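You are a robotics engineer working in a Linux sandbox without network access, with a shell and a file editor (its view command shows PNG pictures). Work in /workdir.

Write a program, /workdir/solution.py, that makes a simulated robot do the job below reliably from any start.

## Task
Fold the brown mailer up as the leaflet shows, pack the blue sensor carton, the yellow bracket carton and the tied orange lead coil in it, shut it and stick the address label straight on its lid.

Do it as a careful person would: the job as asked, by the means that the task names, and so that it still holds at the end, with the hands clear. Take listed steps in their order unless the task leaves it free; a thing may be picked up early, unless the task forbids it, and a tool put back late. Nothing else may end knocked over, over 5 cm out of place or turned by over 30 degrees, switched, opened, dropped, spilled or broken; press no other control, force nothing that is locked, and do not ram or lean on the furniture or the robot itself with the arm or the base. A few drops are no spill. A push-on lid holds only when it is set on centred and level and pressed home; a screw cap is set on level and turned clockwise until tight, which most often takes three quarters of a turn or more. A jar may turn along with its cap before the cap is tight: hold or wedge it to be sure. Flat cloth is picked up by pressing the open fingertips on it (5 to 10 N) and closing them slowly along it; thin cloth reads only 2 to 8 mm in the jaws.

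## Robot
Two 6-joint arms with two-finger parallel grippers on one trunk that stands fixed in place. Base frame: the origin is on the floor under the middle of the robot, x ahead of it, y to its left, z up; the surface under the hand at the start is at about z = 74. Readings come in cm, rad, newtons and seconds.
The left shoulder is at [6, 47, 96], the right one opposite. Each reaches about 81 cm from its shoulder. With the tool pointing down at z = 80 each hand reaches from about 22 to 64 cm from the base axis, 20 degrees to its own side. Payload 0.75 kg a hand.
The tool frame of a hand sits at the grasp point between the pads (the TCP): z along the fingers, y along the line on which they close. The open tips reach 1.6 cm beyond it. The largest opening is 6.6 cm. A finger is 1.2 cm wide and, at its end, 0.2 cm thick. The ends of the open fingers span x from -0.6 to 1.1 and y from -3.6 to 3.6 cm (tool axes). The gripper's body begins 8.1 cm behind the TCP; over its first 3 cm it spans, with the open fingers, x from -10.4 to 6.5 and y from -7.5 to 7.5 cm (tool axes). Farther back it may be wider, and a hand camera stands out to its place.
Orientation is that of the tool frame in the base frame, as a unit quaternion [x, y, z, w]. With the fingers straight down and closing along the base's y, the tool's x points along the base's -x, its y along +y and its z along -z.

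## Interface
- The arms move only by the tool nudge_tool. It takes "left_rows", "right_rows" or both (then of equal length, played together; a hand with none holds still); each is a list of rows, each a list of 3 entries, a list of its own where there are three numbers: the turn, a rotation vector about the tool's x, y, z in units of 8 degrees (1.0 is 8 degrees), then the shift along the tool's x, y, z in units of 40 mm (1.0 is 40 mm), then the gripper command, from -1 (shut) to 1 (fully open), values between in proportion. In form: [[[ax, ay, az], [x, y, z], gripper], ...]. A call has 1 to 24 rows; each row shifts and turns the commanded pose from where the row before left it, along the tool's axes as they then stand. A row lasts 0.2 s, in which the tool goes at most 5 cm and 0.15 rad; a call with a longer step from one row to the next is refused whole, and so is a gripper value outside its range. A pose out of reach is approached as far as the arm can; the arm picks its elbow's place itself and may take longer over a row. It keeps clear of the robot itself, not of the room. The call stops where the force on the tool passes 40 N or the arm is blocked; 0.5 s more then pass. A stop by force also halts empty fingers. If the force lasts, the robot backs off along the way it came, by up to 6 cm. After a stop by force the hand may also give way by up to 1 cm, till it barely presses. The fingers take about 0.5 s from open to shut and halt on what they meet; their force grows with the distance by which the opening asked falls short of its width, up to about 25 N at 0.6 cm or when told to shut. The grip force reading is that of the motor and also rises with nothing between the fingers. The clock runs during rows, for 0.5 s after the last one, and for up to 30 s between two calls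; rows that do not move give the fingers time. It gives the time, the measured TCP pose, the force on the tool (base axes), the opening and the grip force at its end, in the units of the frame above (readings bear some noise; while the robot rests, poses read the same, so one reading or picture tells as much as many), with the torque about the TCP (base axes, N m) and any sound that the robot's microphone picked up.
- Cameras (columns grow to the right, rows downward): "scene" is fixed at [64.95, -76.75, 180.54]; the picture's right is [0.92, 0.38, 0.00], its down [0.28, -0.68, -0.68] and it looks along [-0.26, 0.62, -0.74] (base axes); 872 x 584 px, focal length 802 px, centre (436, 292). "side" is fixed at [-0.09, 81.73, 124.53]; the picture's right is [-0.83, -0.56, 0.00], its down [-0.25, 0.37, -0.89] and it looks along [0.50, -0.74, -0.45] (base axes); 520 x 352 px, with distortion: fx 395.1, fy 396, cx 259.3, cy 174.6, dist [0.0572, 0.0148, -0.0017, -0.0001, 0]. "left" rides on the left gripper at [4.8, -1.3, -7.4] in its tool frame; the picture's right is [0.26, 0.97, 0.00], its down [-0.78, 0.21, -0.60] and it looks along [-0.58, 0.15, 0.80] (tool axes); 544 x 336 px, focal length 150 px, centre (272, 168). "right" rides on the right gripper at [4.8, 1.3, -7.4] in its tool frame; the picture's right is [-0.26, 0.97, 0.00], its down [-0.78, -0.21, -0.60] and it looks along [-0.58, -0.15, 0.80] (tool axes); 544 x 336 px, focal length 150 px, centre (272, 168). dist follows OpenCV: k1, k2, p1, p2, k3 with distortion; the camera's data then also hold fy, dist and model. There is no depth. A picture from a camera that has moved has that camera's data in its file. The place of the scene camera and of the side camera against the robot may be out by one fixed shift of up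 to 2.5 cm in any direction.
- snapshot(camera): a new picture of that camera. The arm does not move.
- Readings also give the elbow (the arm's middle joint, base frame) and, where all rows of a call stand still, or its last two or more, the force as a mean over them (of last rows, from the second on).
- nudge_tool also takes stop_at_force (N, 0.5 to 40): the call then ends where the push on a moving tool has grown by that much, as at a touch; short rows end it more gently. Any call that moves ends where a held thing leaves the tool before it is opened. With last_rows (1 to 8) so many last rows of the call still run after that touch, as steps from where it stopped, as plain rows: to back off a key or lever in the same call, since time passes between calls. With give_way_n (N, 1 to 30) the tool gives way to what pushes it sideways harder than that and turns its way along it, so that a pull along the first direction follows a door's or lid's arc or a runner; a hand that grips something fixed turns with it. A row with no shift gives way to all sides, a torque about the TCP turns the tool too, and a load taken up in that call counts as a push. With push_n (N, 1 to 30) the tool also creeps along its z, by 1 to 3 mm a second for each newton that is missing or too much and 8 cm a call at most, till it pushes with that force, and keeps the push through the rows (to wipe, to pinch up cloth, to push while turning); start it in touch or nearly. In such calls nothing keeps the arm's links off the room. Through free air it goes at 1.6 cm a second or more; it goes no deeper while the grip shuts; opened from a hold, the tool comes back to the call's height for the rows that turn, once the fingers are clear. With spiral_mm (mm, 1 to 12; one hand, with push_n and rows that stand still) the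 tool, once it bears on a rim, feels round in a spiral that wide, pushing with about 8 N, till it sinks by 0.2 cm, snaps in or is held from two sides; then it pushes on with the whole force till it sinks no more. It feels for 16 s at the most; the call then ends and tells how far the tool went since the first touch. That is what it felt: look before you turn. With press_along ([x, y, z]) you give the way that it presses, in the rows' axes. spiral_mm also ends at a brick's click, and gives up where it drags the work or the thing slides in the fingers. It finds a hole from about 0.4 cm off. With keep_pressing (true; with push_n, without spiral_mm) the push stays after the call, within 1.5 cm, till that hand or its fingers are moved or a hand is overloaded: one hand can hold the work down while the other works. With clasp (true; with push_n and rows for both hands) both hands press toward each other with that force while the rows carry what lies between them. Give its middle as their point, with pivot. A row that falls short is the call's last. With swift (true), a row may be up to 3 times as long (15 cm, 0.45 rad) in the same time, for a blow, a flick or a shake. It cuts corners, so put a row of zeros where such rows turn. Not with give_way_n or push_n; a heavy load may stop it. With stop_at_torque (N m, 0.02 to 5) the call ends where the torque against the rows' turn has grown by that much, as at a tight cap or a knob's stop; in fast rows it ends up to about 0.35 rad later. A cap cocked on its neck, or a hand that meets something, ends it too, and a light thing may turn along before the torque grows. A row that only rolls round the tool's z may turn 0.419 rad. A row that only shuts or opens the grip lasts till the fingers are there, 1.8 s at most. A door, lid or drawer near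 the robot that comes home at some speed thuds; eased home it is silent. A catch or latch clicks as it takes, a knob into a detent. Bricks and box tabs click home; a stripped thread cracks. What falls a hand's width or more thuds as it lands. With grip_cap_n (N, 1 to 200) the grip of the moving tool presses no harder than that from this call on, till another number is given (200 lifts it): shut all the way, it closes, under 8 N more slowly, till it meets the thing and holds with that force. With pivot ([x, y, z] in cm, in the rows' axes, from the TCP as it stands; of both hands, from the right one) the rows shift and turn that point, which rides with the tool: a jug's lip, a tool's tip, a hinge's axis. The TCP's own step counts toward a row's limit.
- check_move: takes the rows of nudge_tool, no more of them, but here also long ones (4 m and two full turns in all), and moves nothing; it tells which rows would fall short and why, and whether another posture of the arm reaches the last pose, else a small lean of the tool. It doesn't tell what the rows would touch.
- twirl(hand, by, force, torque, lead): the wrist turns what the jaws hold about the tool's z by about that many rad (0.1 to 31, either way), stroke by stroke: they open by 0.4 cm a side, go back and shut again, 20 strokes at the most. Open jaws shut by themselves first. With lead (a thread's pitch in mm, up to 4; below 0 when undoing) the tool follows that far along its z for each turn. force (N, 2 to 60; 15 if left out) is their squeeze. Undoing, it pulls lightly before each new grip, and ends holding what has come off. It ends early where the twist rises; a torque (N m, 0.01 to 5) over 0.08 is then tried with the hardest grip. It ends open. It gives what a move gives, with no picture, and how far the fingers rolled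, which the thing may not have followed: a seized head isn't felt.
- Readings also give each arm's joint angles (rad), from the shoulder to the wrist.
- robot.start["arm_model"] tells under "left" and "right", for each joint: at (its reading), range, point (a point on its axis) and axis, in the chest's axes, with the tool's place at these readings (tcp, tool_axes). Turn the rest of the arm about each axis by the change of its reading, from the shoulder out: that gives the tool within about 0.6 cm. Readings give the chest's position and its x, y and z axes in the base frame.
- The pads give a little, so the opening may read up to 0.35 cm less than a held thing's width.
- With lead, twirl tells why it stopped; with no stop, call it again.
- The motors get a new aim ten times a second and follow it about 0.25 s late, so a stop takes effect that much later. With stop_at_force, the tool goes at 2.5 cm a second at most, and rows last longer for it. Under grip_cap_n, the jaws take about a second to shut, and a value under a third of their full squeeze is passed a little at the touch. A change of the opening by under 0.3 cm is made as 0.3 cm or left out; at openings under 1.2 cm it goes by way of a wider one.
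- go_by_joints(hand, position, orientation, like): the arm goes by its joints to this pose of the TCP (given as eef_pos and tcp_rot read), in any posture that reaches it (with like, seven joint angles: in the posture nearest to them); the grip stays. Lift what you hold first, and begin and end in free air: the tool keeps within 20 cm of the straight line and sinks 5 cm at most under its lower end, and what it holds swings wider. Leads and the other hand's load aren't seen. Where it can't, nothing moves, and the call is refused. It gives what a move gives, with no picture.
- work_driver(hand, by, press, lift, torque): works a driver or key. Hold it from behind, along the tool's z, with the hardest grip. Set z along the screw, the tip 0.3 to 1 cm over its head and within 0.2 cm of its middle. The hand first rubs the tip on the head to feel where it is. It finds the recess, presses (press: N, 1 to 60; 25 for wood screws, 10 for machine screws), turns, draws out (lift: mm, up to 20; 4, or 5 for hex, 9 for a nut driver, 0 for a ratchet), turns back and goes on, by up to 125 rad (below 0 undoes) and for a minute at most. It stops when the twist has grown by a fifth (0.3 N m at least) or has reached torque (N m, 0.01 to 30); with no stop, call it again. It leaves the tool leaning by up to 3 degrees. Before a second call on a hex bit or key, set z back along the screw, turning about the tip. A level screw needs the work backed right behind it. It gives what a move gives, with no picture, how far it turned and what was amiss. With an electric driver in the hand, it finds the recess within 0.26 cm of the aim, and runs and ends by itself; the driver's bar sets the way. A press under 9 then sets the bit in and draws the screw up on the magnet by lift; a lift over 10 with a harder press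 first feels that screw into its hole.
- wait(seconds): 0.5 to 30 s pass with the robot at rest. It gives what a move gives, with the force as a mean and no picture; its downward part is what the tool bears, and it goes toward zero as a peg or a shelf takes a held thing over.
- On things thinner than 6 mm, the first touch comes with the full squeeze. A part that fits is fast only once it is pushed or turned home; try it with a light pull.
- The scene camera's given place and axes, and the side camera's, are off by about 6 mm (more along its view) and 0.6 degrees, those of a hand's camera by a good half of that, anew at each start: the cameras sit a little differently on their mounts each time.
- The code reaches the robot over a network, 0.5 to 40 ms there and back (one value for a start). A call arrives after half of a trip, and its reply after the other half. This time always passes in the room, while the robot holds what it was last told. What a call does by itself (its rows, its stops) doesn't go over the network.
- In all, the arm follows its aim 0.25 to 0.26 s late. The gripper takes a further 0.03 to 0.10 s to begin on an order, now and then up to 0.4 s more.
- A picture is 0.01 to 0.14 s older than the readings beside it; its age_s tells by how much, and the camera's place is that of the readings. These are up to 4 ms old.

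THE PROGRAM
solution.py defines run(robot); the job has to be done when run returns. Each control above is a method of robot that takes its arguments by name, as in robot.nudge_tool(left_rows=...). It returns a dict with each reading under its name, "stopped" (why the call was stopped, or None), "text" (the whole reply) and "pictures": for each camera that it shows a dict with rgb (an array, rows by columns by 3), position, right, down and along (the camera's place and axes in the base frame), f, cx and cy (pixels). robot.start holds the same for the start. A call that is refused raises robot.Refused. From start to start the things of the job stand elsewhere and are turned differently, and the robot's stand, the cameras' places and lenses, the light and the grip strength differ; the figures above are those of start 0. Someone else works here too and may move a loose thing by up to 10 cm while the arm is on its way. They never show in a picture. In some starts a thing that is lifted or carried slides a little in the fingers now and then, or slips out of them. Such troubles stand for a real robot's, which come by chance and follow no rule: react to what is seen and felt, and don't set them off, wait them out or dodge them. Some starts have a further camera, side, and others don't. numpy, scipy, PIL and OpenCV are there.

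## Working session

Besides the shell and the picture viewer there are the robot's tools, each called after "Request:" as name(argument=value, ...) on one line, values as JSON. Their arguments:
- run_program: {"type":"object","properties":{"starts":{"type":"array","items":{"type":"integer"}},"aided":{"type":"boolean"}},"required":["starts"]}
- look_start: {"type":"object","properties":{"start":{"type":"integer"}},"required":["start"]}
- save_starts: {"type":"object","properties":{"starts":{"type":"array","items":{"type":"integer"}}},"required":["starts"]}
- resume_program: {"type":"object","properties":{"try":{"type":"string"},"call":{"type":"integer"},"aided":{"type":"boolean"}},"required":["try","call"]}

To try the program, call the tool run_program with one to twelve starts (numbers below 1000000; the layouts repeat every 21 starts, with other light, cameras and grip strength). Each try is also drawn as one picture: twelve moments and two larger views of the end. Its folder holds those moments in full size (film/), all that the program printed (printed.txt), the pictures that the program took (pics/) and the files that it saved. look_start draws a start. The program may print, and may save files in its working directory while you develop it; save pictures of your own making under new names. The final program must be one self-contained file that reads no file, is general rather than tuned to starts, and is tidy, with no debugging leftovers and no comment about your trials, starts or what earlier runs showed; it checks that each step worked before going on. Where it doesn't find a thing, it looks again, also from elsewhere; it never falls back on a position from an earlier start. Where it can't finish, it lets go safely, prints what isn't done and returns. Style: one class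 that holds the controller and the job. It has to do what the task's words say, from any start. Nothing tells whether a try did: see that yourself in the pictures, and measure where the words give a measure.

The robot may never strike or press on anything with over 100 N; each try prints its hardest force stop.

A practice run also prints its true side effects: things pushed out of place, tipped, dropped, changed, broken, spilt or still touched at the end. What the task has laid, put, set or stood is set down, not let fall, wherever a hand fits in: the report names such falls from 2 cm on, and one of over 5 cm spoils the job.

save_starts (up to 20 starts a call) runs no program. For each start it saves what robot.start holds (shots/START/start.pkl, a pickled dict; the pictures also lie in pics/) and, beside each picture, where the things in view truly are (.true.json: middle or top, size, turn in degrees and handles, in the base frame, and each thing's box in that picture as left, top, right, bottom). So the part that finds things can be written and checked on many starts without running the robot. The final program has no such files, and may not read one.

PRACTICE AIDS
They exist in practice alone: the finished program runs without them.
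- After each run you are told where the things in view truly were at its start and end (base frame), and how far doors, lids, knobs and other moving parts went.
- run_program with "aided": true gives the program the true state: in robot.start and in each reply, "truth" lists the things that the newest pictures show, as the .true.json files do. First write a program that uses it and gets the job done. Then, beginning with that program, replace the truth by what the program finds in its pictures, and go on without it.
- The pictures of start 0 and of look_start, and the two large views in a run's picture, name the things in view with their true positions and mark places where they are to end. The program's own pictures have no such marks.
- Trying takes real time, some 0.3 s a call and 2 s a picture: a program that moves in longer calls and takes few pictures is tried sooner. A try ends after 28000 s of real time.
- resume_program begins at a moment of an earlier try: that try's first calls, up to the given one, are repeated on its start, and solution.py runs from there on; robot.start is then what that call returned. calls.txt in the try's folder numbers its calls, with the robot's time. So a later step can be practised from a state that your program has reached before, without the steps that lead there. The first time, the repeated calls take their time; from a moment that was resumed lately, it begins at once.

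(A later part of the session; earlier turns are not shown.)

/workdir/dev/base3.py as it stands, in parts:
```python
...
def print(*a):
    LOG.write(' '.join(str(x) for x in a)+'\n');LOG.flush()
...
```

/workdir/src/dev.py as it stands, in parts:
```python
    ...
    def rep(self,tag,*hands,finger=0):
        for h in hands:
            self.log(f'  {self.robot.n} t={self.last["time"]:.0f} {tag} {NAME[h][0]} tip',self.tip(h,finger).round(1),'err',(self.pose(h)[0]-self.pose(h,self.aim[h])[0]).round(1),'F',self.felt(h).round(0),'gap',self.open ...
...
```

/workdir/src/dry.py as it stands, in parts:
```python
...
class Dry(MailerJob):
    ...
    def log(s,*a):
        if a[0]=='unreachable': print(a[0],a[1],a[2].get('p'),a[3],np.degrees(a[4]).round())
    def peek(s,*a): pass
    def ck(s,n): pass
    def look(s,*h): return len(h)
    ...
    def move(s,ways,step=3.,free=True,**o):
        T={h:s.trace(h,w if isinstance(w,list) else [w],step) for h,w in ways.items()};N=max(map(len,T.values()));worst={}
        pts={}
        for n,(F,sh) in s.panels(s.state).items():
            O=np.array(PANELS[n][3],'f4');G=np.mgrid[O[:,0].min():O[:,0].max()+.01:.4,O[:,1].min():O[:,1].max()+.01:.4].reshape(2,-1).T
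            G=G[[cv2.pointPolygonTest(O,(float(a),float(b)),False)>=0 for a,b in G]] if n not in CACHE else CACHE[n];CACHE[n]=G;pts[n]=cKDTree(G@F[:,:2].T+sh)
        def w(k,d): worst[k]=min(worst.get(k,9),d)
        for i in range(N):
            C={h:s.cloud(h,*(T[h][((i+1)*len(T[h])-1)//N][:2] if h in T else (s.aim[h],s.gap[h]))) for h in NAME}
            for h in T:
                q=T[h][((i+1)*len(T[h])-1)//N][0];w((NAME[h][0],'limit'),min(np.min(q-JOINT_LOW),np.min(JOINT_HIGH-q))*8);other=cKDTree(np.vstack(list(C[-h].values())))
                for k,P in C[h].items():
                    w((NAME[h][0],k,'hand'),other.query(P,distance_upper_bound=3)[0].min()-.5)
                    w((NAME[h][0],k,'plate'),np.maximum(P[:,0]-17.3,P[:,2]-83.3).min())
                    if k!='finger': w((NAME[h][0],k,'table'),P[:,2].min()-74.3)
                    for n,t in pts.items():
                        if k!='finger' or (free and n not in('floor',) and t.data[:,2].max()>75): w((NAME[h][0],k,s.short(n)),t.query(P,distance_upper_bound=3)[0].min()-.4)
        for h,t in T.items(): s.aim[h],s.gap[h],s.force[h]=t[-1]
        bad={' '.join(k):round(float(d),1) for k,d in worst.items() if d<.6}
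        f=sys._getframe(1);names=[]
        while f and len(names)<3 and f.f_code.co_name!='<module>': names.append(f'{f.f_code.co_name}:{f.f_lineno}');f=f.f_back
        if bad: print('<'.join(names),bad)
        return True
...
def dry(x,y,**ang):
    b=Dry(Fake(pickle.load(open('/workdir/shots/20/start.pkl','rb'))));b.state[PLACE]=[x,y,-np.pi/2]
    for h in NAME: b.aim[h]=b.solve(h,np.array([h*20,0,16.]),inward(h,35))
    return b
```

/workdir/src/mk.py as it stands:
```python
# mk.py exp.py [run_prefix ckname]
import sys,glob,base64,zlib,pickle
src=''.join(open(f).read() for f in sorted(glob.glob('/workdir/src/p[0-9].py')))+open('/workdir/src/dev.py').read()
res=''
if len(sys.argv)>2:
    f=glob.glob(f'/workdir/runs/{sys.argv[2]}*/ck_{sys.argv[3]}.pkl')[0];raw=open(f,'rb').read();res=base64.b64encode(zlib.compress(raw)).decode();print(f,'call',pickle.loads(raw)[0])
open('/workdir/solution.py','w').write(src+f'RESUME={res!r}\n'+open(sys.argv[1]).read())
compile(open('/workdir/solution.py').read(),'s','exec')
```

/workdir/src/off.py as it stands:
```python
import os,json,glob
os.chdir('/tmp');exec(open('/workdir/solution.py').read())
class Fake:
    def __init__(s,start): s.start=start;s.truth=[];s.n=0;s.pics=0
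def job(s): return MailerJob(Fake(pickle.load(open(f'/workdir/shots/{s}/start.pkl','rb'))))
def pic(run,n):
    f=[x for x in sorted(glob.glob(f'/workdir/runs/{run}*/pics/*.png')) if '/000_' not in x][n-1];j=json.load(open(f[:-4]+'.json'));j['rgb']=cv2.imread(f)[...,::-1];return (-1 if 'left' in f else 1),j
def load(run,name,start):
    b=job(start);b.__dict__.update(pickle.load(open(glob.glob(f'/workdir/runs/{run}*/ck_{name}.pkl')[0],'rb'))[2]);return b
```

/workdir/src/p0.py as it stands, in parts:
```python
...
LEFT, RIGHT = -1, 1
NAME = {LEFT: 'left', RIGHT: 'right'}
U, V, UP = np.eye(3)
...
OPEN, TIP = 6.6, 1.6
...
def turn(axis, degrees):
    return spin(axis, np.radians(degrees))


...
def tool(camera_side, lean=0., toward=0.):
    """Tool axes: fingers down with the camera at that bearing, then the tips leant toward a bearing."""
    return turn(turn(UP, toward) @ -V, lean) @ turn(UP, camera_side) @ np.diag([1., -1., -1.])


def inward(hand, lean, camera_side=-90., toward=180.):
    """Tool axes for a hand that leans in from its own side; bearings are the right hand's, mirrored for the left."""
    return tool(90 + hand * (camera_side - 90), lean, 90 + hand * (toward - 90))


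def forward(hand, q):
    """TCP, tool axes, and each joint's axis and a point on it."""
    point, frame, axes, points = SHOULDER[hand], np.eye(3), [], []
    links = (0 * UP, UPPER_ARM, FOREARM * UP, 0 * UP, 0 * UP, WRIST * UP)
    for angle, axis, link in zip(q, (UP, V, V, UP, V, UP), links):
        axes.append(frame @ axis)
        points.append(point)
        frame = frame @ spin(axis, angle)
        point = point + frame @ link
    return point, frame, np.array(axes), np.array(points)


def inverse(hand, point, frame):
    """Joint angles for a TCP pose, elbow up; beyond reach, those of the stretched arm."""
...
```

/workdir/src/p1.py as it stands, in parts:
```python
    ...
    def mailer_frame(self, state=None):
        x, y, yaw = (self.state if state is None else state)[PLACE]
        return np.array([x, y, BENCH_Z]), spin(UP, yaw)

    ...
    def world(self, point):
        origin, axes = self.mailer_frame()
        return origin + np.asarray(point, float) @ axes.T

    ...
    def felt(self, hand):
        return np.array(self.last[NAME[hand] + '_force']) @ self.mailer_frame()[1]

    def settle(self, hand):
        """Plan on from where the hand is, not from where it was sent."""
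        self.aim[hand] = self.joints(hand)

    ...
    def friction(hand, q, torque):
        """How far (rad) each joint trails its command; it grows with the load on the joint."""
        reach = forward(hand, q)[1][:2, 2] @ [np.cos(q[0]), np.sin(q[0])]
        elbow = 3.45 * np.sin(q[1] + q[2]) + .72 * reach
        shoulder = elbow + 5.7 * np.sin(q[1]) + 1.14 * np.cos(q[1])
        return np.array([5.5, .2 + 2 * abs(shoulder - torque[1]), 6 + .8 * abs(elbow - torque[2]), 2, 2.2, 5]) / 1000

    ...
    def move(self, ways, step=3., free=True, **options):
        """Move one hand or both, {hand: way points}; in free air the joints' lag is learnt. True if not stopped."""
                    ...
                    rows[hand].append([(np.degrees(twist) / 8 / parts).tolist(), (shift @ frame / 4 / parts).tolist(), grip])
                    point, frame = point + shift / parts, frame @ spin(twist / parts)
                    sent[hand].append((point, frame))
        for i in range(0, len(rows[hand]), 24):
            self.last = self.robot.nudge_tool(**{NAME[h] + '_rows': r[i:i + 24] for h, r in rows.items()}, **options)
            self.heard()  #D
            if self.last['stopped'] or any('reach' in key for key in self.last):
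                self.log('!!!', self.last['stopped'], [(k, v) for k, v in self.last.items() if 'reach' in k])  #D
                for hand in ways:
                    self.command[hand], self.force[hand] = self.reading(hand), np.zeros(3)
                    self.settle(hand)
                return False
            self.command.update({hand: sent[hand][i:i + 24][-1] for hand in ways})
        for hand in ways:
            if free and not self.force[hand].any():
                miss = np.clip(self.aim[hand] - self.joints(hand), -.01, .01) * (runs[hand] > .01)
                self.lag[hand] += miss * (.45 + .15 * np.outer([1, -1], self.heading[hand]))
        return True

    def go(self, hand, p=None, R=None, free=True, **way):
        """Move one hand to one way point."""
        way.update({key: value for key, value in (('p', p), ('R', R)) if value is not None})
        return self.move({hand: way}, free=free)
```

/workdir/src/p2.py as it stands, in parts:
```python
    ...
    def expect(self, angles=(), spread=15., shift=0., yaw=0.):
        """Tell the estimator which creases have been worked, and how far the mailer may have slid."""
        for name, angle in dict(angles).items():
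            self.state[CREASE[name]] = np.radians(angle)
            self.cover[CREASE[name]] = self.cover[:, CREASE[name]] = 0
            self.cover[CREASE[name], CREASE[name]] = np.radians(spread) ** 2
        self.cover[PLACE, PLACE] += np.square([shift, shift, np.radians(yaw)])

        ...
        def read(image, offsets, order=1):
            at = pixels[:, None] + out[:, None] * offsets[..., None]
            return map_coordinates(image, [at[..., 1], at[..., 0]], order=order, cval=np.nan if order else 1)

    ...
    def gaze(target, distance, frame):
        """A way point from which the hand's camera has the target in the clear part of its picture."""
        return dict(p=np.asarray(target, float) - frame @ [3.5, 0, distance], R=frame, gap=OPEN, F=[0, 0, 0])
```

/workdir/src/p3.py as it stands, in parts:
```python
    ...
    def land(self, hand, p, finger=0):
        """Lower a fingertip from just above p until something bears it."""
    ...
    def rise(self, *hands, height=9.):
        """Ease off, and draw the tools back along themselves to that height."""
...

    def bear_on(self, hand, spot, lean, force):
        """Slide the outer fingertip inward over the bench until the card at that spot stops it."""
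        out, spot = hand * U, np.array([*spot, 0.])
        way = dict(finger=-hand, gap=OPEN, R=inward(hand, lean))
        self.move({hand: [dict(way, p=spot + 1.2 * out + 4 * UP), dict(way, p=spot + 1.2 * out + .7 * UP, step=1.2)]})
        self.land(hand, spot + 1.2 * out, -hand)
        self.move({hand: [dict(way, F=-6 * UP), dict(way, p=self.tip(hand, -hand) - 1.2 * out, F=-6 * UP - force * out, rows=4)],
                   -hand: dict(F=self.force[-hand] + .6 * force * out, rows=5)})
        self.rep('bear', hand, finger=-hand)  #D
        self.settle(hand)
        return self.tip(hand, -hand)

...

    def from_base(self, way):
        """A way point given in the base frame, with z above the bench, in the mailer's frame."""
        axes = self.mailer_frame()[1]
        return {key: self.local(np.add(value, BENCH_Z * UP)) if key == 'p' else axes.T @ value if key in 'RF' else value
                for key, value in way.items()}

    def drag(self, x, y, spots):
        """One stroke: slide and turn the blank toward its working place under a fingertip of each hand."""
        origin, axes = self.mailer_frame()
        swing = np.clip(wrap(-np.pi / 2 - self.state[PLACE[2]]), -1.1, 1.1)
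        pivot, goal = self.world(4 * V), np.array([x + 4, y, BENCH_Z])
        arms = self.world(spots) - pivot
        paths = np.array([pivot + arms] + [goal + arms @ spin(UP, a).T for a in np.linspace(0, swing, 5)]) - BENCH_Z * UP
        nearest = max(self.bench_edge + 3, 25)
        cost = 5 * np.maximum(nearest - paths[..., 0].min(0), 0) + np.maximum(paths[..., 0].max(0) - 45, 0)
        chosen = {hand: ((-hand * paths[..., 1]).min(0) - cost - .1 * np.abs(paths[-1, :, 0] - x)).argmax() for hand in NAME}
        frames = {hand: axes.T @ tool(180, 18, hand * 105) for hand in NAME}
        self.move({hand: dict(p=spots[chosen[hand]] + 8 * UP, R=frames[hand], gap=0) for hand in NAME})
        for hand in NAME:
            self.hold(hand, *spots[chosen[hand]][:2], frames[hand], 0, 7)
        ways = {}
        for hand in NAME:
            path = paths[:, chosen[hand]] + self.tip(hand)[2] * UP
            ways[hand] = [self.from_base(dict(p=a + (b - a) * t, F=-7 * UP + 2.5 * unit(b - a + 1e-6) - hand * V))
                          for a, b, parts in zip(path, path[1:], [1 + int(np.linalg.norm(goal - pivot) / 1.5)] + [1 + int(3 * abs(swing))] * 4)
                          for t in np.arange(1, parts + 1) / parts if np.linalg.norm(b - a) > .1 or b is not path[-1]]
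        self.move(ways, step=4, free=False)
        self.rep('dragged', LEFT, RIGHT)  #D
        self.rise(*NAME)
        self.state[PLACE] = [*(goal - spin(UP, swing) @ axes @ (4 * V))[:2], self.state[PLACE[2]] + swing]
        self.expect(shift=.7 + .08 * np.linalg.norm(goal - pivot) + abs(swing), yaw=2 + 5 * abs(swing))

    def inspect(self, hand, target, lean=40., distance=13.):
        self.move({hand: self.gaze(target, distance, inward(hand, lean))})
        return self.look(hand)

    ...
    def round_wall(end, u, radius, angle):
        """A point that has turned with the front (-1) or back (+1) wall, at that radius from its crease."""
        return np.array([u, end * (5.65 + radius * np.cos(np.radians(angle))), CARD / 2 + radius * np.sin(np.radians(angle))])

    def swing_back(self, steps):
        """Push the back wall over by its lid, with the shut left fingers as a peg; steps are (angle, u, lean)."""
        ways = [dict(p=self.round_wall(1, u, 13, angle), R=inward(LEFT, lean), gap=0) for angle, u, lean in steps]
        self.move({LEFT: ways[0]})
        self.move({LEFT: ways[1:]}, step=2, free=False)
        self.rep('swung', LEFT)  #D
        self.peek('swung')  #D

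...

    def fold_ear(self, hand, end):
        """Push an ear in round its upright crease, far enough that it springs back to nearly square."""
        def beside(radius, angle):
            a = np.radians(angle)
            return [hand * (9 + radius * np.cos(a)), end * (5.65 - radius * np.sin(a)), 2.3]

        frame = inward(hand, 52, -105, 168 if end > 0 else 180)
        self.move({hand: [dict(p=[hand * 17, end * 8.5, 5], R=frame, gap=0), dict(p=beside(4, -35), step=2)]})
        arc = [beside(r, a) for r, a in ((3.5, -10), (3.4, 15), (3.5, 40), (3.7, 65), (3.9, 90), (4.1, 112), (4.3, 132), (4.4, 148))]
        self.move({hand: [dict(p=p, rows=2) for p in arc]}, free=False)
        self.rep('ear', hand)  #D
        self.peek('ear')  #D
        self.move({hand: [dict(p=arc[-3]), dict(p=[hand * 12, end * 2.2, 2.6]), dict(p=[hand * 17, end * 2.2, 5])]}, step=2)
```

View /workdir/v/s.png

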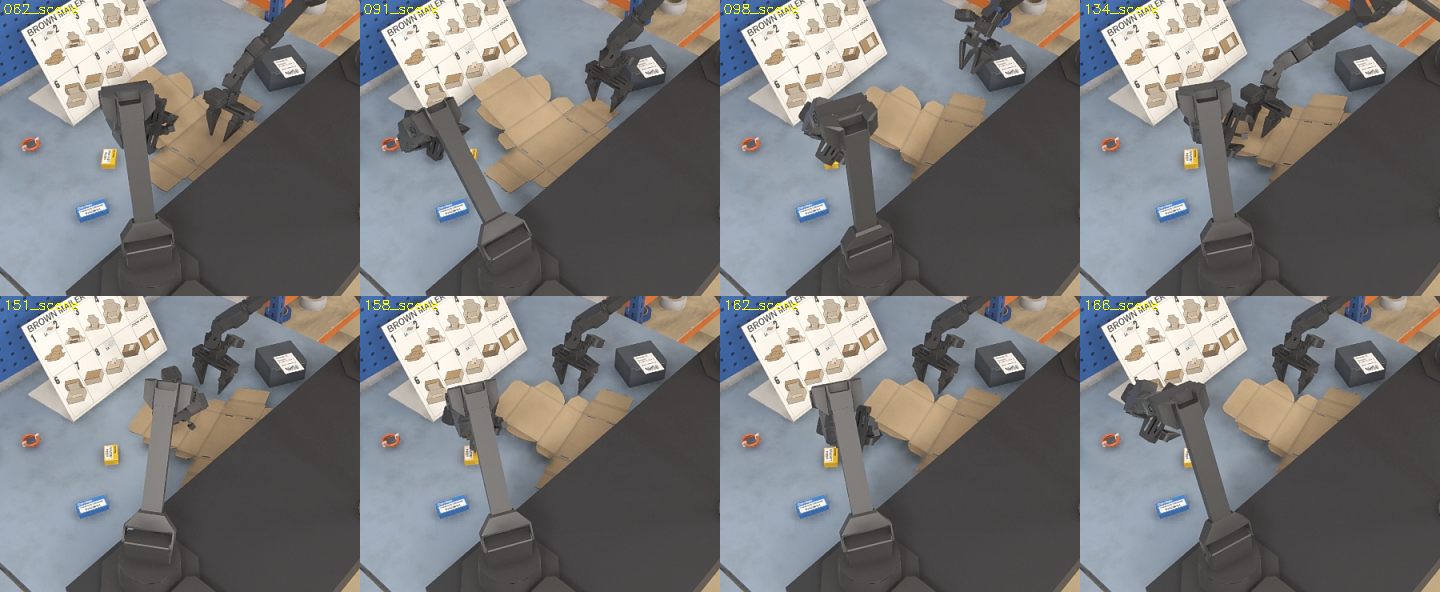

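```bash
cd /workdir/src; cat > rec.py <<'E'
exec(open('/workdir/src/off.py').read())
import sys
f=open(glob.glob(f'/workdir/runs/{sys.argv[1]}*/rec.pkl')[0],'rb');R={}
while 1:
    try: n,name,kw,out=pickle.load(f);R[n]=name,kw,out
    except EOFError: break
for n in map(int,sys.argv[2].split(',')):
    name,kw,o=R[n]
    for h in('left','right'):
        if h+'_rows' in kw:
            Q=Rotation.from_quat(o[h+'_tcp_rot']).as_matrix();print(n,h,len(kw[h+'_rows']),'shift',(np.sum([r[1] for r in kw[h+'_rows']],0)*4@Q.T).round(2),'pos',o[h+'_eef_pos'],'F',o[h+'_force'],'q',o[h+'_joint angles'][:6] if h+'_joint angles' in o else '',o['stopped'] and o['stopped'][:80])
E
python3 rec.py 022 54,55,56,57,58,59,60,61,81,82,83,86,87,95,96,97; python3 - <<'E'
exec(open('/workdir/src/off.py').read())
for c in('b90','b90s','back','at42'):
    b=load('022',c,20);print(c,{h:(b.lag[h]*1000).round(0).tolist() for h in NAME})
E
```

```text
54 left 4 shift [ 0.75  0.79 -5.11] pos [29.08, 19.64, 83.7] F [-2.3, 2.3, 0.4] q [0.724, 0.194, 0.0, 2.176, 0.431, 0.67] None
54 right 4 shift [-1.87 -0.27 -5.2 ] pos [30.33, -19.47, 84.02] F [-1.8, -1.6, 0.3] q [0.696, 0.202, 0.0, 2.155, 0.464, 0.667] None
55 left 5 shift [-0.45  0.54 -7.41] pos [28.75, 19.74, 76.7] F [0.1, -0.5, 1.3] q [0.717, 0.394, 0.0, 2.206, 0.634, 0.49] None
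56 left 3 shift [ 0.21 -0.65 -0.92] pos [28.86, 19.52, 75.76] F [-1.4, 2.1, 2.9] q [0.723, 0.428, 0.0, 2.194, 0.651, 0.473] None
57 left 2 shift [-0.06 -0.01  0.06] pos [28.84, 19.44, 75.72] F [-1.7, 3.2, 3.4] q [0.723, 0.429, 0.0, 2.194, 0.66, 0.473] None
58 right 5 shift [-0.38 -0.46 -7.49] pos [30.33, -19.36, 76.87] F [0.2, -1.6, 5.3] q [0.703, 0.405, 0.0, 2.171, 0.618, 0.482] None
59 right 3 shift [ 0.3  -0.35 -1.1 ] pos [30.57, -19.2, 76.93] F [0.9, 2.0, 0.4] q [0.7, 0.405, 0.0, 2.173, 0.646, 0.471] stopped in row 3 (right hand): the force on the tool passed its limit at 46 N (t
60 right 2 shift [-0.45 -0.67 -0.67] pos [30.54, -19.21, 76.91] F [3.6, 4.1, 2.8] q [0.702, 0.405, 0.0, 2.175, 0.642, 0.469] None
61 left 8 shift [ 5.1   5.26 -0.04] pos [33.69, 24.34, 75.75] F [-2.7, 2.0, 1.3] q [0.52, 0.44, 0.0, 2.168, 0.632, 0.524] None
61 right 8 shift [1.6  4.36 0.12] pos [32.11, -15.8, 76.44] F [2.1, 1.2, -1.8] q [0.74, 0.496, 0.0, 2.009, 0.548, 0.55] None
81 left 3 shift [ 0.03  0.15 -1.12] pos [31.18, 22.49, 75.49] F [0.4, -0.5, 0.6] q [0.613, 0.436, 0.0, 2.189, 0.614, 0.504] None
82 left 2 shift [-0.  -0.  -0.4] pos [31.19, 22.49, 75.44] F [-4.4, 5.0, 15.6] q [0.611, 0.438, 0.0, 2.189, 0.625, 0.504] None
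83 left 2 shift [-0.09  0.27  0.18] pos [31.18, 22.5, 75.44] F [0.1, -2.2, 8.9] q [0.611, 0.438, 0.0, 2.189, 0.621, 0.504] None
86 right 2 shift [-0.15 -0.1  -0.01] pos [29.21, -16.81, 75.95] F [1.2, 1.2, -0.6] q [0.784, 0.447, 0.0, 2.145, 0.639, 0.436] None
87 left 11 shift [ 7.95  0.29 -0.53] pos [31.48, 22.25, 75.5] F [3.1, -3.0, 2.8] q [0.6, 0.468, 0.0, 2.124, 0.569, 0.6] stopped in row 4 (left hand): the force on the tool passed its limit at 51 N (th
87 right 11 shift [12.5   0.41  0.12] pos [33.04, -16.95, 75.9] F [3.3, 2.7, 1.2] q [0.71, 0.494, 0.0, 2.046, 0.588, 0.483] stopped in row 4 (left hand): the force on the tool passed its limit at 51 N (th
95 left 8 shift [ -8.09  -4.9  -13.25] pos [33.65, 16.88, 77.07] F [0.8, -0.7, 1.5] q [0.702, 0.466, 0.0, 2.044, 0.579, 0.494] None
96 left 3 shift [ 0.79 -0.28 -0.63] pos [33.66, 17.07, 76.52] F [-12.9, 12.7, 23.5] q [0.693, 0.482, 0.0, 2.044, 0.606, 0.494] None
97 left 5 shift [-1.72 -2.83  0.3 ] pos [33.7, 17.03, 76.5] F [-0.8, 0.2, 1.2] q [0.702, 0.482, 0.0, 2.037, 0.564, 0.492] stopped in row 5 (left hand): the force on the tool passed its limit at 40 N (th
97 right 5 shift [-1.45  1.57  1.26] pos [38.7, 3.44, 76.35] F [-0.9, -0.8, 3.2] q [0.895, 0.883, 0.0, 1.283, 0.555, 0.614] stopped in row 5 (left hand): the force on the tool passed its limit at 40 N (th
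b90 {-1: [[6.0, -8.0, 1.0, 11.0, -8.0, -3.0], [5.0, -3.0, -0.0, 2.0, 1.0, -12.0]], 1: [[0.0, -8.0, 0.0, -5.0, 4.0, 7.0], [1.0, -6.0, -0.0, 1.0, 2.0, 5.0]]}
b90s {-1: [[-4.0, 1.0, -4.0, 18.0, -5.0, -17.0], [2.0, 8.0, -2.0, 13.0, 2.0, -21.0]], 1: [[3.0, -4.0, -2.0, -4.0, 2.0, 5.0], [3.0, -2.0, -4.0, -3.0, -0.0, 7.0]]}
back {-1: [[-8.0, 3.0, -12.0, 6.0, -1.0, -9.0], [-3.0, 11.0, -6.0, 7.0, 2.0, -15.0]], 1: [[2.0, 2.0, -3.0, -11.0, 2.0, 12.0], [2.0, 10.0, -7.0, -7.0, -0.0, 15.0]]}
at42 {-1: [[-8.0, 8.0, -15.0, -4.0, 1.0, -0.0], [-3.0, 12.0, -16.0, -6.0, 6.0, -6.0]], 1: [[-5.0, 10.0, 0.0, -8.0, 6.0, 7.0], [-7.0, 11.0, -5.0, -6.0, 2.0, 13.0]]}
```

```bash
cd /workdir; python3 - <<'E'
import json,glob,numpy as np
for s in range(21):
    T={}
    for f in glob.glob(f'shots/{s}/pics/*.true.json'):
        j=json.load(open(f));j=j if isinstance(j,list) else j.get('things',j)
        for t in j: T[t['name']]=t
    if s==20: print([n for n in T if 'mailer' not in n]);print(T.get('label feeder'),T.get('address label'))
    o=[]
    for n in('label feeder','address label','blue sensor carton','yellow bracket carton','tied orange lead coil'):
        t=T.get(n);o.append(f"{n[:5]} {np.round(t['centre'][:2]).astype(int).tolist()} {t['yaw']:.0f}" if t else '-')
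    print(s,np.round(T['brown mailer']['centre'][:2]).astype(int).tolist(),*o)
E
```

```text
0 [39, -3] - addre [43, -32] -99 blue  [28, 41] 141 yello [53, 38] 143 tied  [55, 24] -75
1 [28, 7] - addre [41, -35] -76 blue  [41, 36] 136 yello [44, 24] 115 tied  [57, 31] 5
2 [28, 0] - addre [31, -34] -102 blue  [47, 27] 80 yello [34, 39] -135 tied  [54, 24] -119
3 [41, -1] - addre [35, -36] -73 blue  [44, 40] -19 yello [26, 31] -159 tied  [46, 26] -19
4 [35, -10] - addre [31, -40] -71 blue  [40, 27] -122 yello [25, 24] 37 tied  [42, 36] 47
5 [41, -11] - addre [47, -37] -84 blue  [58, 40] -104 yello [46, 24] -60 tied  [56, 22] -106
6 [34, -6] - addre [49, -38] -74 blue  [44, 24] -107 yello [55, 23] 51 tied  [35, 25] -4
7 [38, -6] - addre [51, -38] -57 blue  [67, 37] 103 yello [36, 25] -84 tied  [58, 24] 89
8 [44, 4] - addre [46, -34] -91 blue  [34, 42] -66 yello [38, 28] 40 tied  [61, 25] -113
9 [32, -4] - addre [42, -32] -91 blue  [32, 22] -28 yello [52, 23] 116 tied  [29, 35] -8
10 [40, 5] - addre [50, -38] -68 blue  [60, 41] -38 yello [46, 39] -128 tied  [53, 31] 115
11 [39, 8] - addre [43, -32] -125 blue  [57, 40] -117 yello [44, 43] -64 tied  [38, 30] -44
12 [39, -11] - addre [50, -33] -85 blue  [34, 25] -61 yello [45, 24] -11 tied  [59, 21] -65
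13 [26, -5] - addre [40, -38] -60 blue  [44, 23] -173 yello [35, 33] 19 tied  [61, 31] 3
14 [36, 6] - addre [42, -38] -86 blue  [53, 42] -97 yello [58, 27] -71 tied  [41, 35] -57
15 [31, 4] - addre [34, -33] -97 blue  [33, 34] -121 yello [52, 28] 145 tied  [44, 48] 16
16 [39, -1] - addre [38, -40] -104 blue  [40, 22] 158 yello [56, 27] 52 tied  [72, 29] -39
17 [34, 4] - addre [50, -33] -90 blue  [29, 38] 10 yello [45, 34] 33 tied  [56, 27] -127
18 [41, 7] - addre [37, -39] -57 blue  [42, 24] 162 yello [27, 26] -61 tied  [44, 37] -89
19 [42, -5] - addre [43, -34] -102 blue  [69, 41] 21 yello [68, 26] -79 tied  [46, 23] -129
['blue sensor carton', 'yellow bracket carton', 'tied orange lead coil', 'address label']
None {'name': 'address label', 'centre': [27.2, -33.1, 81.5], 'size': [6.0, 8.0, 0.0], 'yaw': -118.0, 'tilt': 0, 'foot_top_z': [81.5, 81.6]}
20 [31, 0] - addre [27, -33] -118 blue  [35, 38] -115 yello [45, 24] 130 tied  [65, 34] -112
```

```bash
cd /workdir; cat dev/ortho.py | head -30; python3 dev/ortho.py scene; ls -t v | head -3
```

```text
import pickle,cv2,numpy as np,json,sys
def ortho(c,z=74.1,res=.4):
    X,Y=np.meshgrid(np.arange(90,0,-res),np.arange(64,-56,-res),indexing='ij')
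    R=np.array([c['right'],c['down'],c['along']]).T;P=(np.dstack([X,Y,X*0+z])-c['position'])@R
    zz=np.maximum(P[...,2],1e-3)
    return cv2.remap(c['rgb'],(P[...,0]/zz*c['f']+c['cx']-.5).astype('f4'),(P[...,1]/zz*c['f']+c['cy']-.5).astype('f4'),cv2.INTER_LINEAR)
ims=[]
for s in range(21):
    d=pickle.load(open(f'../shots/{s}/start.pkl','rb'));o=ortho(d['pictures'][sys.argv[1]])[...,::-1].copy()
    for x in(20,40,60): cv2.line(o,(0,int((90-x)/.4)),(8,int((90-x)/.4)),(0,255,255),1)
    for y in(-20,0,20): cv2.line(o,(int((64-y)/.4),217),(int((64-y)/.4),225),(0,255,255),1)
    cv2.putText(o,str(s),(3,14),0,.5,(0,255,255),1);ims.append(o)
ims+=[ims[0]*0]*3
cv2.imwrite('../v/s.png',np.vstack([np.hstack(ims[i:i+6]) for i in range(0,24,6)]))
s.png
m18.png
m12.pngTraceback (most recent call last):
  File "/workdir/dev/ortho.py", line 9, in <module>
    d=pickle.load(open(f'../shots/{s}/start.pkl','rb'));o=ortho(d['pictures'][sys.argv[1]])[...,::-1].copy()
                  ~~~~^^^^^^^^^^^^^^^^^^^^^^^^^^^^^^^^
FileNotFoundError: [Errno 2] No such file or directory: '../shots/0/start.pkl'
```

```bash
cd /workdir/dev; python3 ortho.py scene
```

```text
(no output)
```

View /workdir/v/s.png

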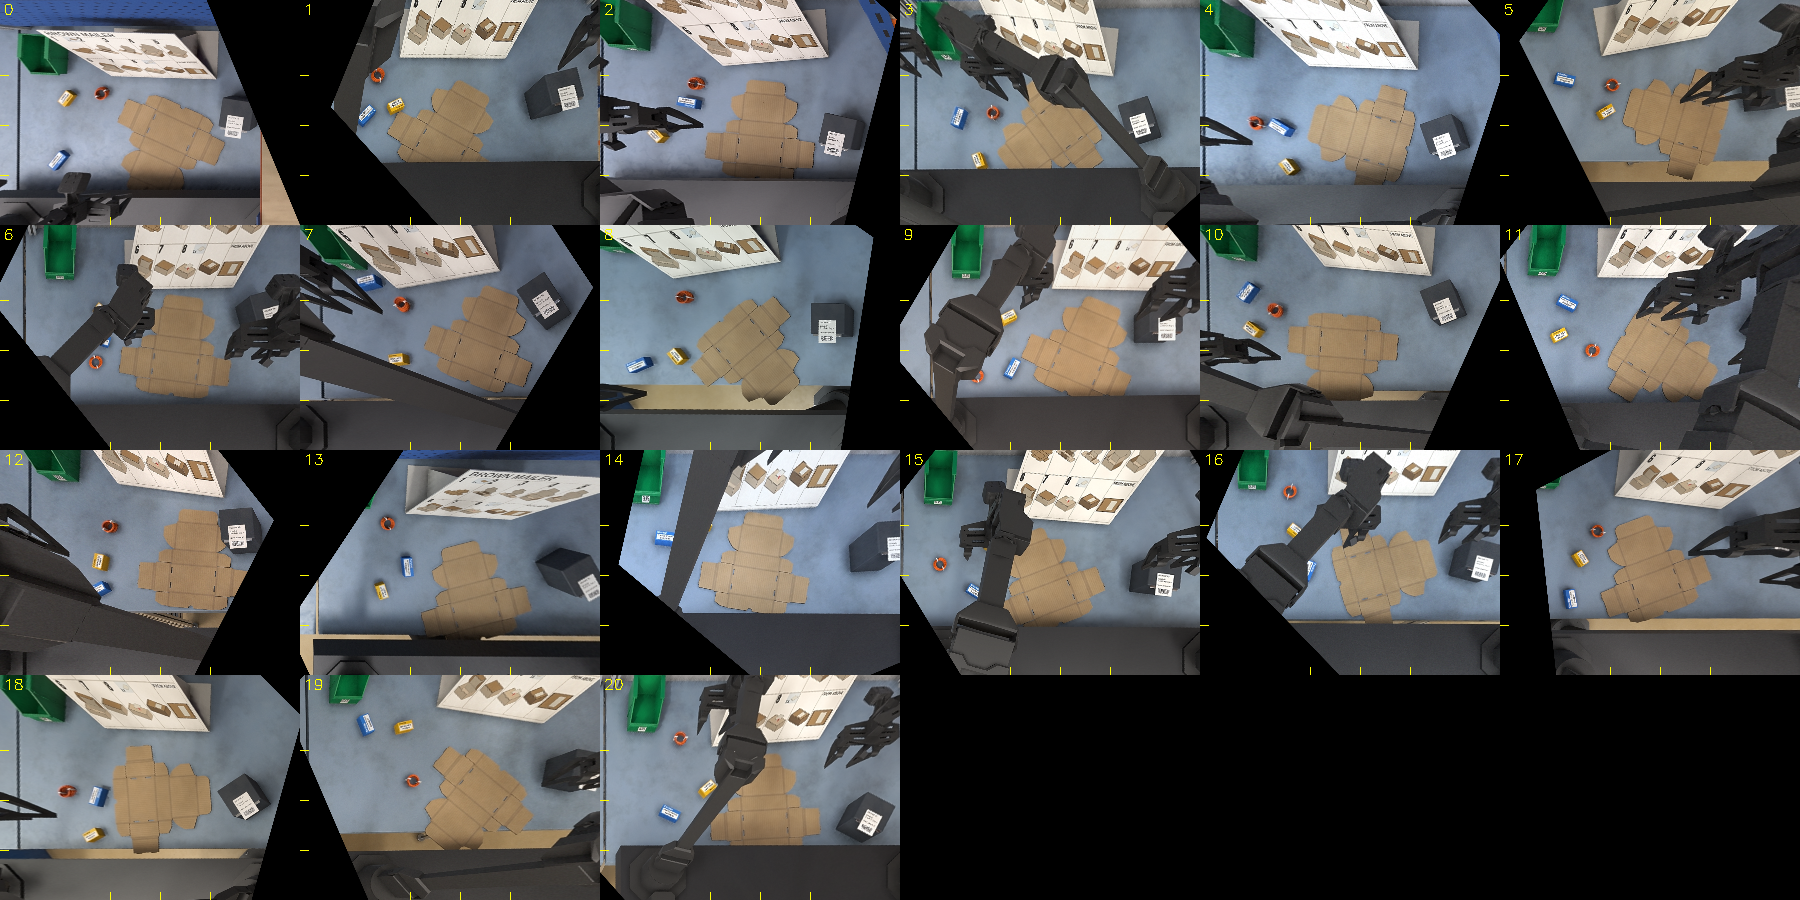

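```bash
cd /workdir/src; python3 - <<'E'
s=open('p0.py').read()
a=s.index('def inward');b=s.index('def forward')
s=s[:a]+'''def inward(hand, lean, camera_side=-90., toward=180., pitch=0.):
    """Tool axes for a hand that leans in from its own side and pitches its tips toward the lid.

    The bearings are the right hand's, and are mirrored for the left.
    """
    return turn(turn(UP, 90 + hand * (toward - 90)) @ -V, lean) @ turn(U, pitch) @ tool(90 + hand * (camera_side - 90))


'''+s[b:]
open('p0.py','w').write(s)
s=open('p1.py').read()
s=s.replace('''        for hand in ways:
            if free and not self.force[hand].any():
''','''        for hand in ways:
            gentle = np.linalg.norm(poses[hand][-1][0] - poses[hand][-2][0]) < 1.4
            if free and gentle and not self.force[hand].any():
''')
open('p1.py','w').write(s)
s=open('p3.py').read()
a=s.index('    def bear_on');b=s.index('    def from_base')
s=s[:a]+'''    def glide(self, hand, spot, frame, gap):
        """Bring the outer fingertip inward just over the bench until the card's edge at that spot stops it."""
        out, spot = hand * U, np.array([*spot, 0.])
        way = dict(finger=-hand, gap=gap, R=frame)
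        self.move({hand: [dict(way, p=spot + 2.4 * out + 4 * UP), dict(way, p=spot + 2.4 * out + .7 * UP, step=1.2)]})
        self.land(hand, spot + 2.4 * out, -hand)
        spot[2], correction = self.tip(hand, -hand)[2], np.zeros(3)
        for ahead, height in ((2., .3), (1.4, .18), (.8, .08), (-.7, -.03)):
            goal = spot + ahead * out + height * UP
            self.go(hand, goal + correction, finger=-hand, step=.5, free=False)
            correction += (goal - self.tip(hand, -hand)) * [0, 1, 1]
            self.rep('glide', hand, finger=-hand)  #D
        self.settle(hand)
        return self.tip(hand, -hand)[2] < spot[2] + .2

    def poke(self, hand, length, force=7.):
        """Raise a flat flap by its free edge: push toward its crease and carry the edge up by friction."""
        out, hold = hand * U, self.force[-hand] * UP
        hinge = self.tip(hand, -hand) - length * out
        for _ in range(3):
            self.settle(hand)
            arm = self.tip(hand, -hand) - hinge
            now, radius = np.arctan2(arm[2], arm @ out), np.hypot(arm[2], arm @ out)
            self.log('   lever %.0f r %.1f' % (np.degrees(now), radius), self.tip(hand, -hand), self.felt(hand).round())  #D
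            if now > .5:
                break
            ways = [dict(F=-force * out - 2 * UP, rows=2)] if now < .05 else []
            for angle in np.linspace(now, now + .45, 6)[1:]:
                ray, round_ = np.cos(angle) * out + np.sin(angle) * UP, np.cos(angle) * UP - np.sin(angle) * out
                ways.append(dict(p=hinge + radius * ray, finger=-hand, F=1.5 * round_ - force * ray))
            self.move({hand: ways, -hand: [dict(F=hold + .6 * force * out, rows=2), dict(rows=len(ways) - 1)]}, free=False)
        self.move({hand: dict(F=[0, 0, 0], rows=2), -hand: dict(F=hold, rows=2)}, free=False)
        return hinge

'''+s[b:]
s=s.replace("tool(180, 18, hand * 105)","tool(180, 6, hand * 105)")
a=s.index('    def swing_back');b=s.index('    def fold_ear')
s=s[:a]+'''    def crank_wall(self, end):
        """Stand the left ear of the front (-1) or back (+1) wall up, pinch it, and crank the wall upright by it."""
        if not self.glide(LEFT, (-14, end * 7.9), inward(LEFT, 20), 3.5):
            return False
        root = self.poke(LEFT, 5)[0] - .3
        self.move({LEFT: [dict(p=[root - 2, end * 7.9, 3.2], finger=1, step=1), dict(p=[root - .5, end * 7.9, 3.2], R=inward(LEFT, 8), finger=1, step=1),
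                          dict(gap=0, finger=1, rows=4), dict(rows=2)]}, free=False)
        self.rep('pinch', LEFT)  #D
        self.peek('pinched')  #D
        tip = self.tip(LEFT)
        radius, lead = np.hypot(abs(tip[1]) - 5.65, tip[2]), np.degrees(np.arctan2(tip[2], abs(tip[1]) - 5.65))
        arc = [dict(p=self.round_wall(end, tip[0], radius, lead + a), R=inward(LEFT, 8, pitch=a * (.5 if end > 0 else .14)))
               for a in np.linspace(0, 90, 11)]
        self.move({LEFT: arc[1:]}, free=False)
        self.rep('cranked', LEFT)  #D
        self.peek('cranked')  #D
        self.move({LEFT: arc[-2:4:-1] + [dict(gap=OPEN, rows=4), dict(p=arc[5]['p'] + [-3, 0, 6])]}, free=False)
        return True

    def overfold(self, end):
        """Push a half raised wall down flat onto the floor, with the shut left fingers as a peg from the side."""
        def peg(u, radius, angle, toward=180):
            point = self.round_wall(end, u, radius, angle)
            return dict(p=point, R=inward(LEFT, min(47 + 6 * point[2], 64), 0, toward), gap=0)

        if end > 0:
            entry = [peg(-17, 11, 25), peg(-15, 11, 11), peg(-6.6, 11, 11)]
            arc = [peg(-6.6, 11, a) for a in (*range(25, 170, 15), 173.5)]
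        else:
            entry = [peg(-17, 7, 40), peg(-15, 5.4, 14), peg(-7, 5.4, 14)]
            arc = [peg(-7, max(5.6 - a / 90, 4.5), a, 180 - max(a - 100, 0) / 6) for a in (*range(25, 170, 15), 168)]
        self.move({LEFT: entry}, step=2)
        self.move({LEFT: arc[:7]}, step=1.5, free=False)  #D
        self.peek('over1')  #D
        self.move({LEFT: arc[7:]}, step=1.5, free=False)
        self.rep('over', LEFT)  #D
        self.peek('over')  #D
        self.move({LEFT: arc[-2:1:-1] + [dict(p=arc[2]['p'] - 10 * U + 2 * UP)]}, step=2.5, free=False)

'''+s[b:]
open('p3.py','w').write(s)
E
cat > x2.py <<'E'
FLAPS=np.array([[s*18.5,v,0.] for s in NAME for v in (-2,)])
def flap_hold(b,hand):
    b.go(hand,[hand*19,-2,12],inward(hand,7,180),gap=OPEN);b.hold(hand,hand*18.5,0,inward(hand,7,180),OPEN,22)
def overview(b,*hands):
    b.move({h:b.gaze([h*9,-4,2],15,inward(h,40)) for h in hands});return b.look(*hands)
def floor_hold(b):
    b.go(RIGHT,[9,-2,12],tool(90),gap=OPEN);b.hold(RIGHT,5.3,-1.3,tool(90),OPEN)
def need(b,n,a):
    assert b.angle(n)>a,n
def experiment(b):
    b.drag(31,6,FLAPS);overview(b,LEFT,RIGHT);b.ck('placed')
    floor_hold(b);b.expect(shift=.2,yaw=1);b.inspect(LEFT,[-10,5,0])
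    assert b.crank_wall(1)
    b.expect({'back':38,('back ear',LEFT):40},shift=.5,yaw=2);b.rise(RIGHT,height=13);overview(b,LEFT,RIGHT);b.ck('b90');need(b,'back',30)
    b.drag(37,6,FLAPS);overview(b,LEFT,RIGHT);flap_hold(b,RIGHT);b.ck('b90s')
    b.overfold(1);b.expect({'back':87,('wing',LEFT):10,('back ear',LEFT):10},shift=.5,yaw=2);b.expect({'lid':0},8);b.rise(RIGHT);overview(b,LEFT,RIGHT);b.ck('back');b.peek();need(b,'back',75)
    floor_hold(b);b.expect(shift=.2,yaw=1);b.inspect(LEFT,[-10,-7,0])
    assert b.crank_wall(-1)
    b.expect({'front':42,('front ear',LEFT):40},shift=.5,yaw=2);b.rise(RIGHT,height=13);overview(b,LEFT,RIGHT);b.ck('f90');need(b,'front',30)
    flap_hold(b,RIGHT)
    b.overfold(-1);b.expect({'front':87,('front ear',LEFT):10},shift=.5,yaw=2);overview(b,LEFT);b.ck('front');need(b,'front',75)
    for end,n in((1,'back ear'),(-1,'front ear')):
        b.fold_ear(LEFT,end);b.expect({(n,LEFT):76},shift=.3,yaw=1);b.expect({'back':b.angle('back'),'front':b.angle('front')},6)
    overview(b,LEFT);b.ck('ears');b.peek()
E
python3 mk.py x2.py 019 cal
sed -i "s/P\[:,2\]-83.3).min())/P[:,2]-83.3).min())\n                    w((NAME[h][0],k,'block'),np.maximum(P[:,1]+25,P[:,2]-81.8).min())/" dry.py
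cat > t2.py <<'E'
exec(open('/workdir/src/dry.py').read())
b=dry(31,2);b.bench_edge=20
try: experiment(b)
except RuntimeError as e: print(traceback.format_exc()[-500:])
E
python3 t2.py
```

```text
/workdir/runs/019_start20/ck_cal.pkl call 14
go:285<land:19<hold:542 {'r rail block': 0.4}
go:285<hold:543<drag:607 {'r rail block': 0.4}
crank_wall:644<experiment:754 {'l rail hand': -0.1}
crank_wall:647<experiment:754 {'l rail hand': -0.1, 'l finger hand': 0.5}
overfold:662<experiment:757 {'l rail wingL': -0.1, 'l finger wingL': -0.2}
overfold:663<experiment:757 {'l rail wingL': 0.4}
overfold:665<experiment:757 {'l cam innerL': 0.5}
crank_wall:644<experiment:759 {'l rail hand': 0.4, 'l d405 lid': 0.1, 'l d405 wingL': -0.3}
crank_wall:647<experiment:759 {'l d405 lid': 0.1, 'l d405 wingL': -0.0}
overview:746<experiment:760 {'r rail tuck': 0.4}
unreachable -1 [-17.   -11.01   4.65] 1.0 [ -13.   29.  148. -102.   62.  171.]
Traceback (most recent call last):
  File "/workdir/src/t2.py", line 3, in <module>
    try: experiment(b)
         ~~~~~~~~~~^^^
  File "<string>", line 762, in experiment
  File "<string>", line 662, in overfold
  File "<string>", line 23, in move
  File "<string>", line 219, in trace
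RuntimeError: the left hand cannot reach where it has to
```

```bash
cd /workdir/src; cat > t3.py <<'E'
exec(open('/workdir/src/dry.py').read())
for x in(34,43):
  b=dry(x,6)
  for p,lean in(([-17,-11,4.6],64),([-7,-11,1.4],55),([-7,-5.6,4.6],64),([-7,-1.2,1],53),([-15,16.4,2.2],60),([-6.6,16.4,2.2],60),([-6.6,5.6,11],64),([-6.6,-5.3,1.4],55)):
    o=[]
    for side in(-30,-15,0,15,30):
        R=inward(LEFT,lean,side);q=inverse(LEFT,b.world(np.array(p)-1.6*R[:,2]),b.mailer_frame()[1]@R);o.append(round(np.degrees(q[5])))
    print(x,p,o,np.degrees(q[:5]).round())
E
python3 t3.py
```

```text
34 [-17, -11, 4.6] [158, 173, -172, -157, -142] [ -15.   33.  154. -108.   66.]
34 [-7, -11, 1.4] [146, 161, 176, -169, -154] [ -44.   34.  143. -132.   52.]
34 [-7, -5.6, 4.6] [140, 155, 170, -175, -160] [ -33.   34.  136. -119.   59.]
34 [-7, -1.2, 1] [129, 144, 159, 174, -171] [ -32.   36.  126. -108.   45.]
34 [-15, 16.4, 2.2] [107, 122, 137, 152, 167] [ -9.  50.  93. -77.  61.]
34 [-6.6, 16.4, 2.2] [101, 116, 131, 146, 161] [-19.  52.  87. -82.  55.]
34 [-6.6, 5.6, 11] [111, 126, 141, 156, 171] [-24.  29. 116. -94.  55.]
34 [-6.6, -5.3, 1.4] [137, 152, 167, -178, -163] [ -36.   35.  133. -119.   49.]
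43 [-17, -11, 4.6] [140, 155, 170, -175, -160] [-10.  34. 137. -95.  63.]
43 [-7, -11, 1.4] [132, 147, 162, 177, -168] [ -32.   36.  128. -111.   48.]
43 [-7, -5.6, 4.6] [126, 141, 156, 171, -174] [ -25.   38.  119. -103.   57.]
43 [-7, -1.2, 1] [112, 127, 142, 157, 172] [-25.  43. 108. -90.  46.]
43 [-15, 16.4, 2.2] [89, 104, 119, 134, 149] [ -8.  63.  62. -68.  67.]
43 [-6.6, 16.4, 2.2] [81, 96, 111, 126, 141] [-16.  67.  54. -70.  62.]
43 [-6.6, 5.6, 11] [98, 113, 128, 143, 158] [-19.  39.  95. -83.  59.]
43 [-6.6, -5.3, 1.4] [121, 136, 151, 166, -179] [-28.  40. 116. -99.  47.]
```

```bash
cd /workdir/src; sed -i 's/min(47 + 6 \* point\[2\], 64), 0, toward)/min(45 + 6 * point[2], 64), -18, toward)/; s/inward(LEFT, 8)/inward(LEFT, 12)/; s/inward(LEFT, 8, pitch=a \* (.5 if end > 0 else .14))/inward(LEFT, 12, pitch=a * (.5 if end > 0 else .17))/' p3.py; sed -i 's/b.hold(RIGHT,5.3,-1.3/b.hold(RIGHT,5.6,-1.5/' x2.py;  python3 mk.py x2.py 019 cal; python3 t2.py
```

```text
/workdir/runs/019_start20/ck_cal.pkl call 14
go:285<land:19<hold:542 {'r rail block': 0.4}
go:285<hold:543<drag:607 {'r rail block': 0.4}
crank_wall:644<experiment:754 {'l rail hand': 0.6}
crank_wall:647<experiment:754 {'l rail hand': 0.6}
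overfold:662<experiment:757 {'l rail wingL': -0.2, 'l finger wingL': -0.3}
overfold:663<experiment:757 {'l rail wingL': 0.4}
crank_wall:644<experiment:759 {'l d405 wingL': 0.6}
overfold:662<experiment:762 {'l finger front': -0.2, 'l finger fearL': -0.3}
fold_ear:677<experiment:764 {'l finger bearL': 0.6}
fold_ear:679<experiment:764 {'l rail lid': 0.6, 'l wrist wingL': 0.1}
fold_ear:679<experiment:764 {'l rail fearL': 0.5}
fold_ear:682<experiment:764 {'l finger fearL': -0.3}
```

Request:
resume_program(try="019_start20", call=14, aided=true)

```text
start 20: the program ran to its end; ended at 74 s after 41 calls; force stops 0; side effects: none; picture: runs/023_start20/film.png
truly, at the start (base frame, cm): brown mailer middle [31.3, 0.2, 74.1], turned -87.0 degrees; blue sensor carton middle [35.0, 38.4, 74.9], turned -115.0 degrees; brown mailer inside top [31.7, 0.3, 74.3], turned -87.0 degrees; yellow bracket carton middle [44.7, 23.5, 74.9], turned 130.0 degrees; tied orange lead coil middle [64.7, 34.0, 74.8], turned -112.0 degrees; address label middle [27.2, -33.1, 81.5], turned -118.0 degrees; brown mailer back wall middle [39.8, 0.7, 74.1], turned to -0.0 degrees (shut 90.0, open 0.0); brown mailer right back ear middle [40.3, -10.8, 74.1], turned to 0.0 degrees (shut 90.0, open 0.0); brown mailer right outer wall middle [32.0, -12.0, 74.1], turned to -0.0 degrees (shut 90.0, open 0.0); brown mailer right wall top middle [32.2, -15.2, 74.1], turned to 0.0 degrees (shut 90.0, open 0.0); brown mailer front wall middle [22.8, -0.2, 74.1], turned to 0.0 degrees (shut 90.0, open 0.0); brown mailer right front ear middle [23.5, -11.7, 74.1], turned to -0.0 degrees (shut 90.0, open 0.0); brown mailer lid middle [48.2, 1.2, 74.1], turned to -0.0 degrees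 (shut 90.0, open 0.0); brown mailer right inner wall middle [32.3, -18.4, 74.1], turned to 0.0 degrees (shut 90.0, open 0.0); brown mailer right lid wing middle [48.9, -9.1, 74.1], turned to 0.0 degrees (shut 90.0, open 0.0); brown mailer left back ear middle [39.0, 12.2, 74.1], turned to 0.0 degrees (shut 90.0, open 0.0)
truly, at the end (base frame, cm): brown mailer middle [31.0, 5.5, 74.2], turned -91.0 degrees; blue sensor carton middle [35.0, 38.4, 74.9], turned -115.0 degrees; brown mailer inside top [31.4, 5.5, 74.3], turned -91.0 degrees; yellow bracket carton middle [44.7, 23.5, 74.9], turned 130.0 degrees; tied orange lead coil middle [64.7, 34.0, 74.8], turned -112.0 degrees; address label middle [27.2, -33.1, 81.5], turned -118.0 degrees; brown mailer left inner wall middle [31.3, 24.2, 74.2], turned to 0.0 degrees (shut 90.0, open 0.0); brown mailer right inner wall middle [30.7, -13.1, 74.2], turned to 0.1 degrees (shut 90.0, open 0.0); brown mailer left wall top middle [31.2, 21.0, 74.2], turned to -0.0 degrees (shut 90.0, open 0.0); brown mailer right wall top middle [30.7, -10.0, 74.2], turned to -0.1 degrees (shut 90.0, open 0.0); brown mailer left outer wall middle [31.2, 17.8, 74.2], turned to 0.0 degrees (shut 90.0, open 0.0); brown mailer right outer wall middle [30.8, -6.7, 74.2], turned to 0.0 degrees (shut 90.0, open 0.0); brown mailer left back ear middle [39.6, 16.8, 74.9], turned to 16.5 degrees (shut 90.0, open 0.0); brown mailer left front ear middle [22.7, 17.1, 74.2], turned to 0.0 degrees (shut 90.0, open 0.0); brown mailer right front ear middle [22.4, -5.8, 74.2], turned to 0.0 degrees (shut 90.0, open 0.0); brown mailer right back ear middle [39.2, -6.1, 74.2], turned to 0.0 degrees (shut 90.0, open 0.0)
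truly, parts that move: brown mailer back wall turns from 90 (shut) to 0 (open) degrees: -0 at the start, -0 to -0 on the way, 0 at the end; brown mailer right back ear turns from 90 (shut) to 0 (open) degrees: 0 at the start, 0 to 0 on the way, 0 at the end; brown mailer right outer wall turns from 90 (shut) to 0 (open) degrees: -0 at the start, -0 to -0 on the way, 0 at the end; brown mailer right wall top turns from 90 (shut) to 0 (open) degrees: 0 at the start, -0.1 to 0 on the way, -0.1 at the end; brown mailer front wall turns from 90 (shut) to 0 (open) degrees: 0 at the start, 0 to 0 on the way, 0 at the end; brown mailer right front ear turns from 90 (shut) to 0 (open) degrees: -0 at the start, -0 to -0 on the way, 0 at the end; brown mailer lid turns from 90 (shut) to 0 (open) degrees: -0 at the start, -0 to -0 on the way, -0 at the end; brown mailer right inner wall turns from 90 (shut) to 0 (open) degrees: 0 at the start, 0 to 0.1 on the way, 0.1 at the end
```

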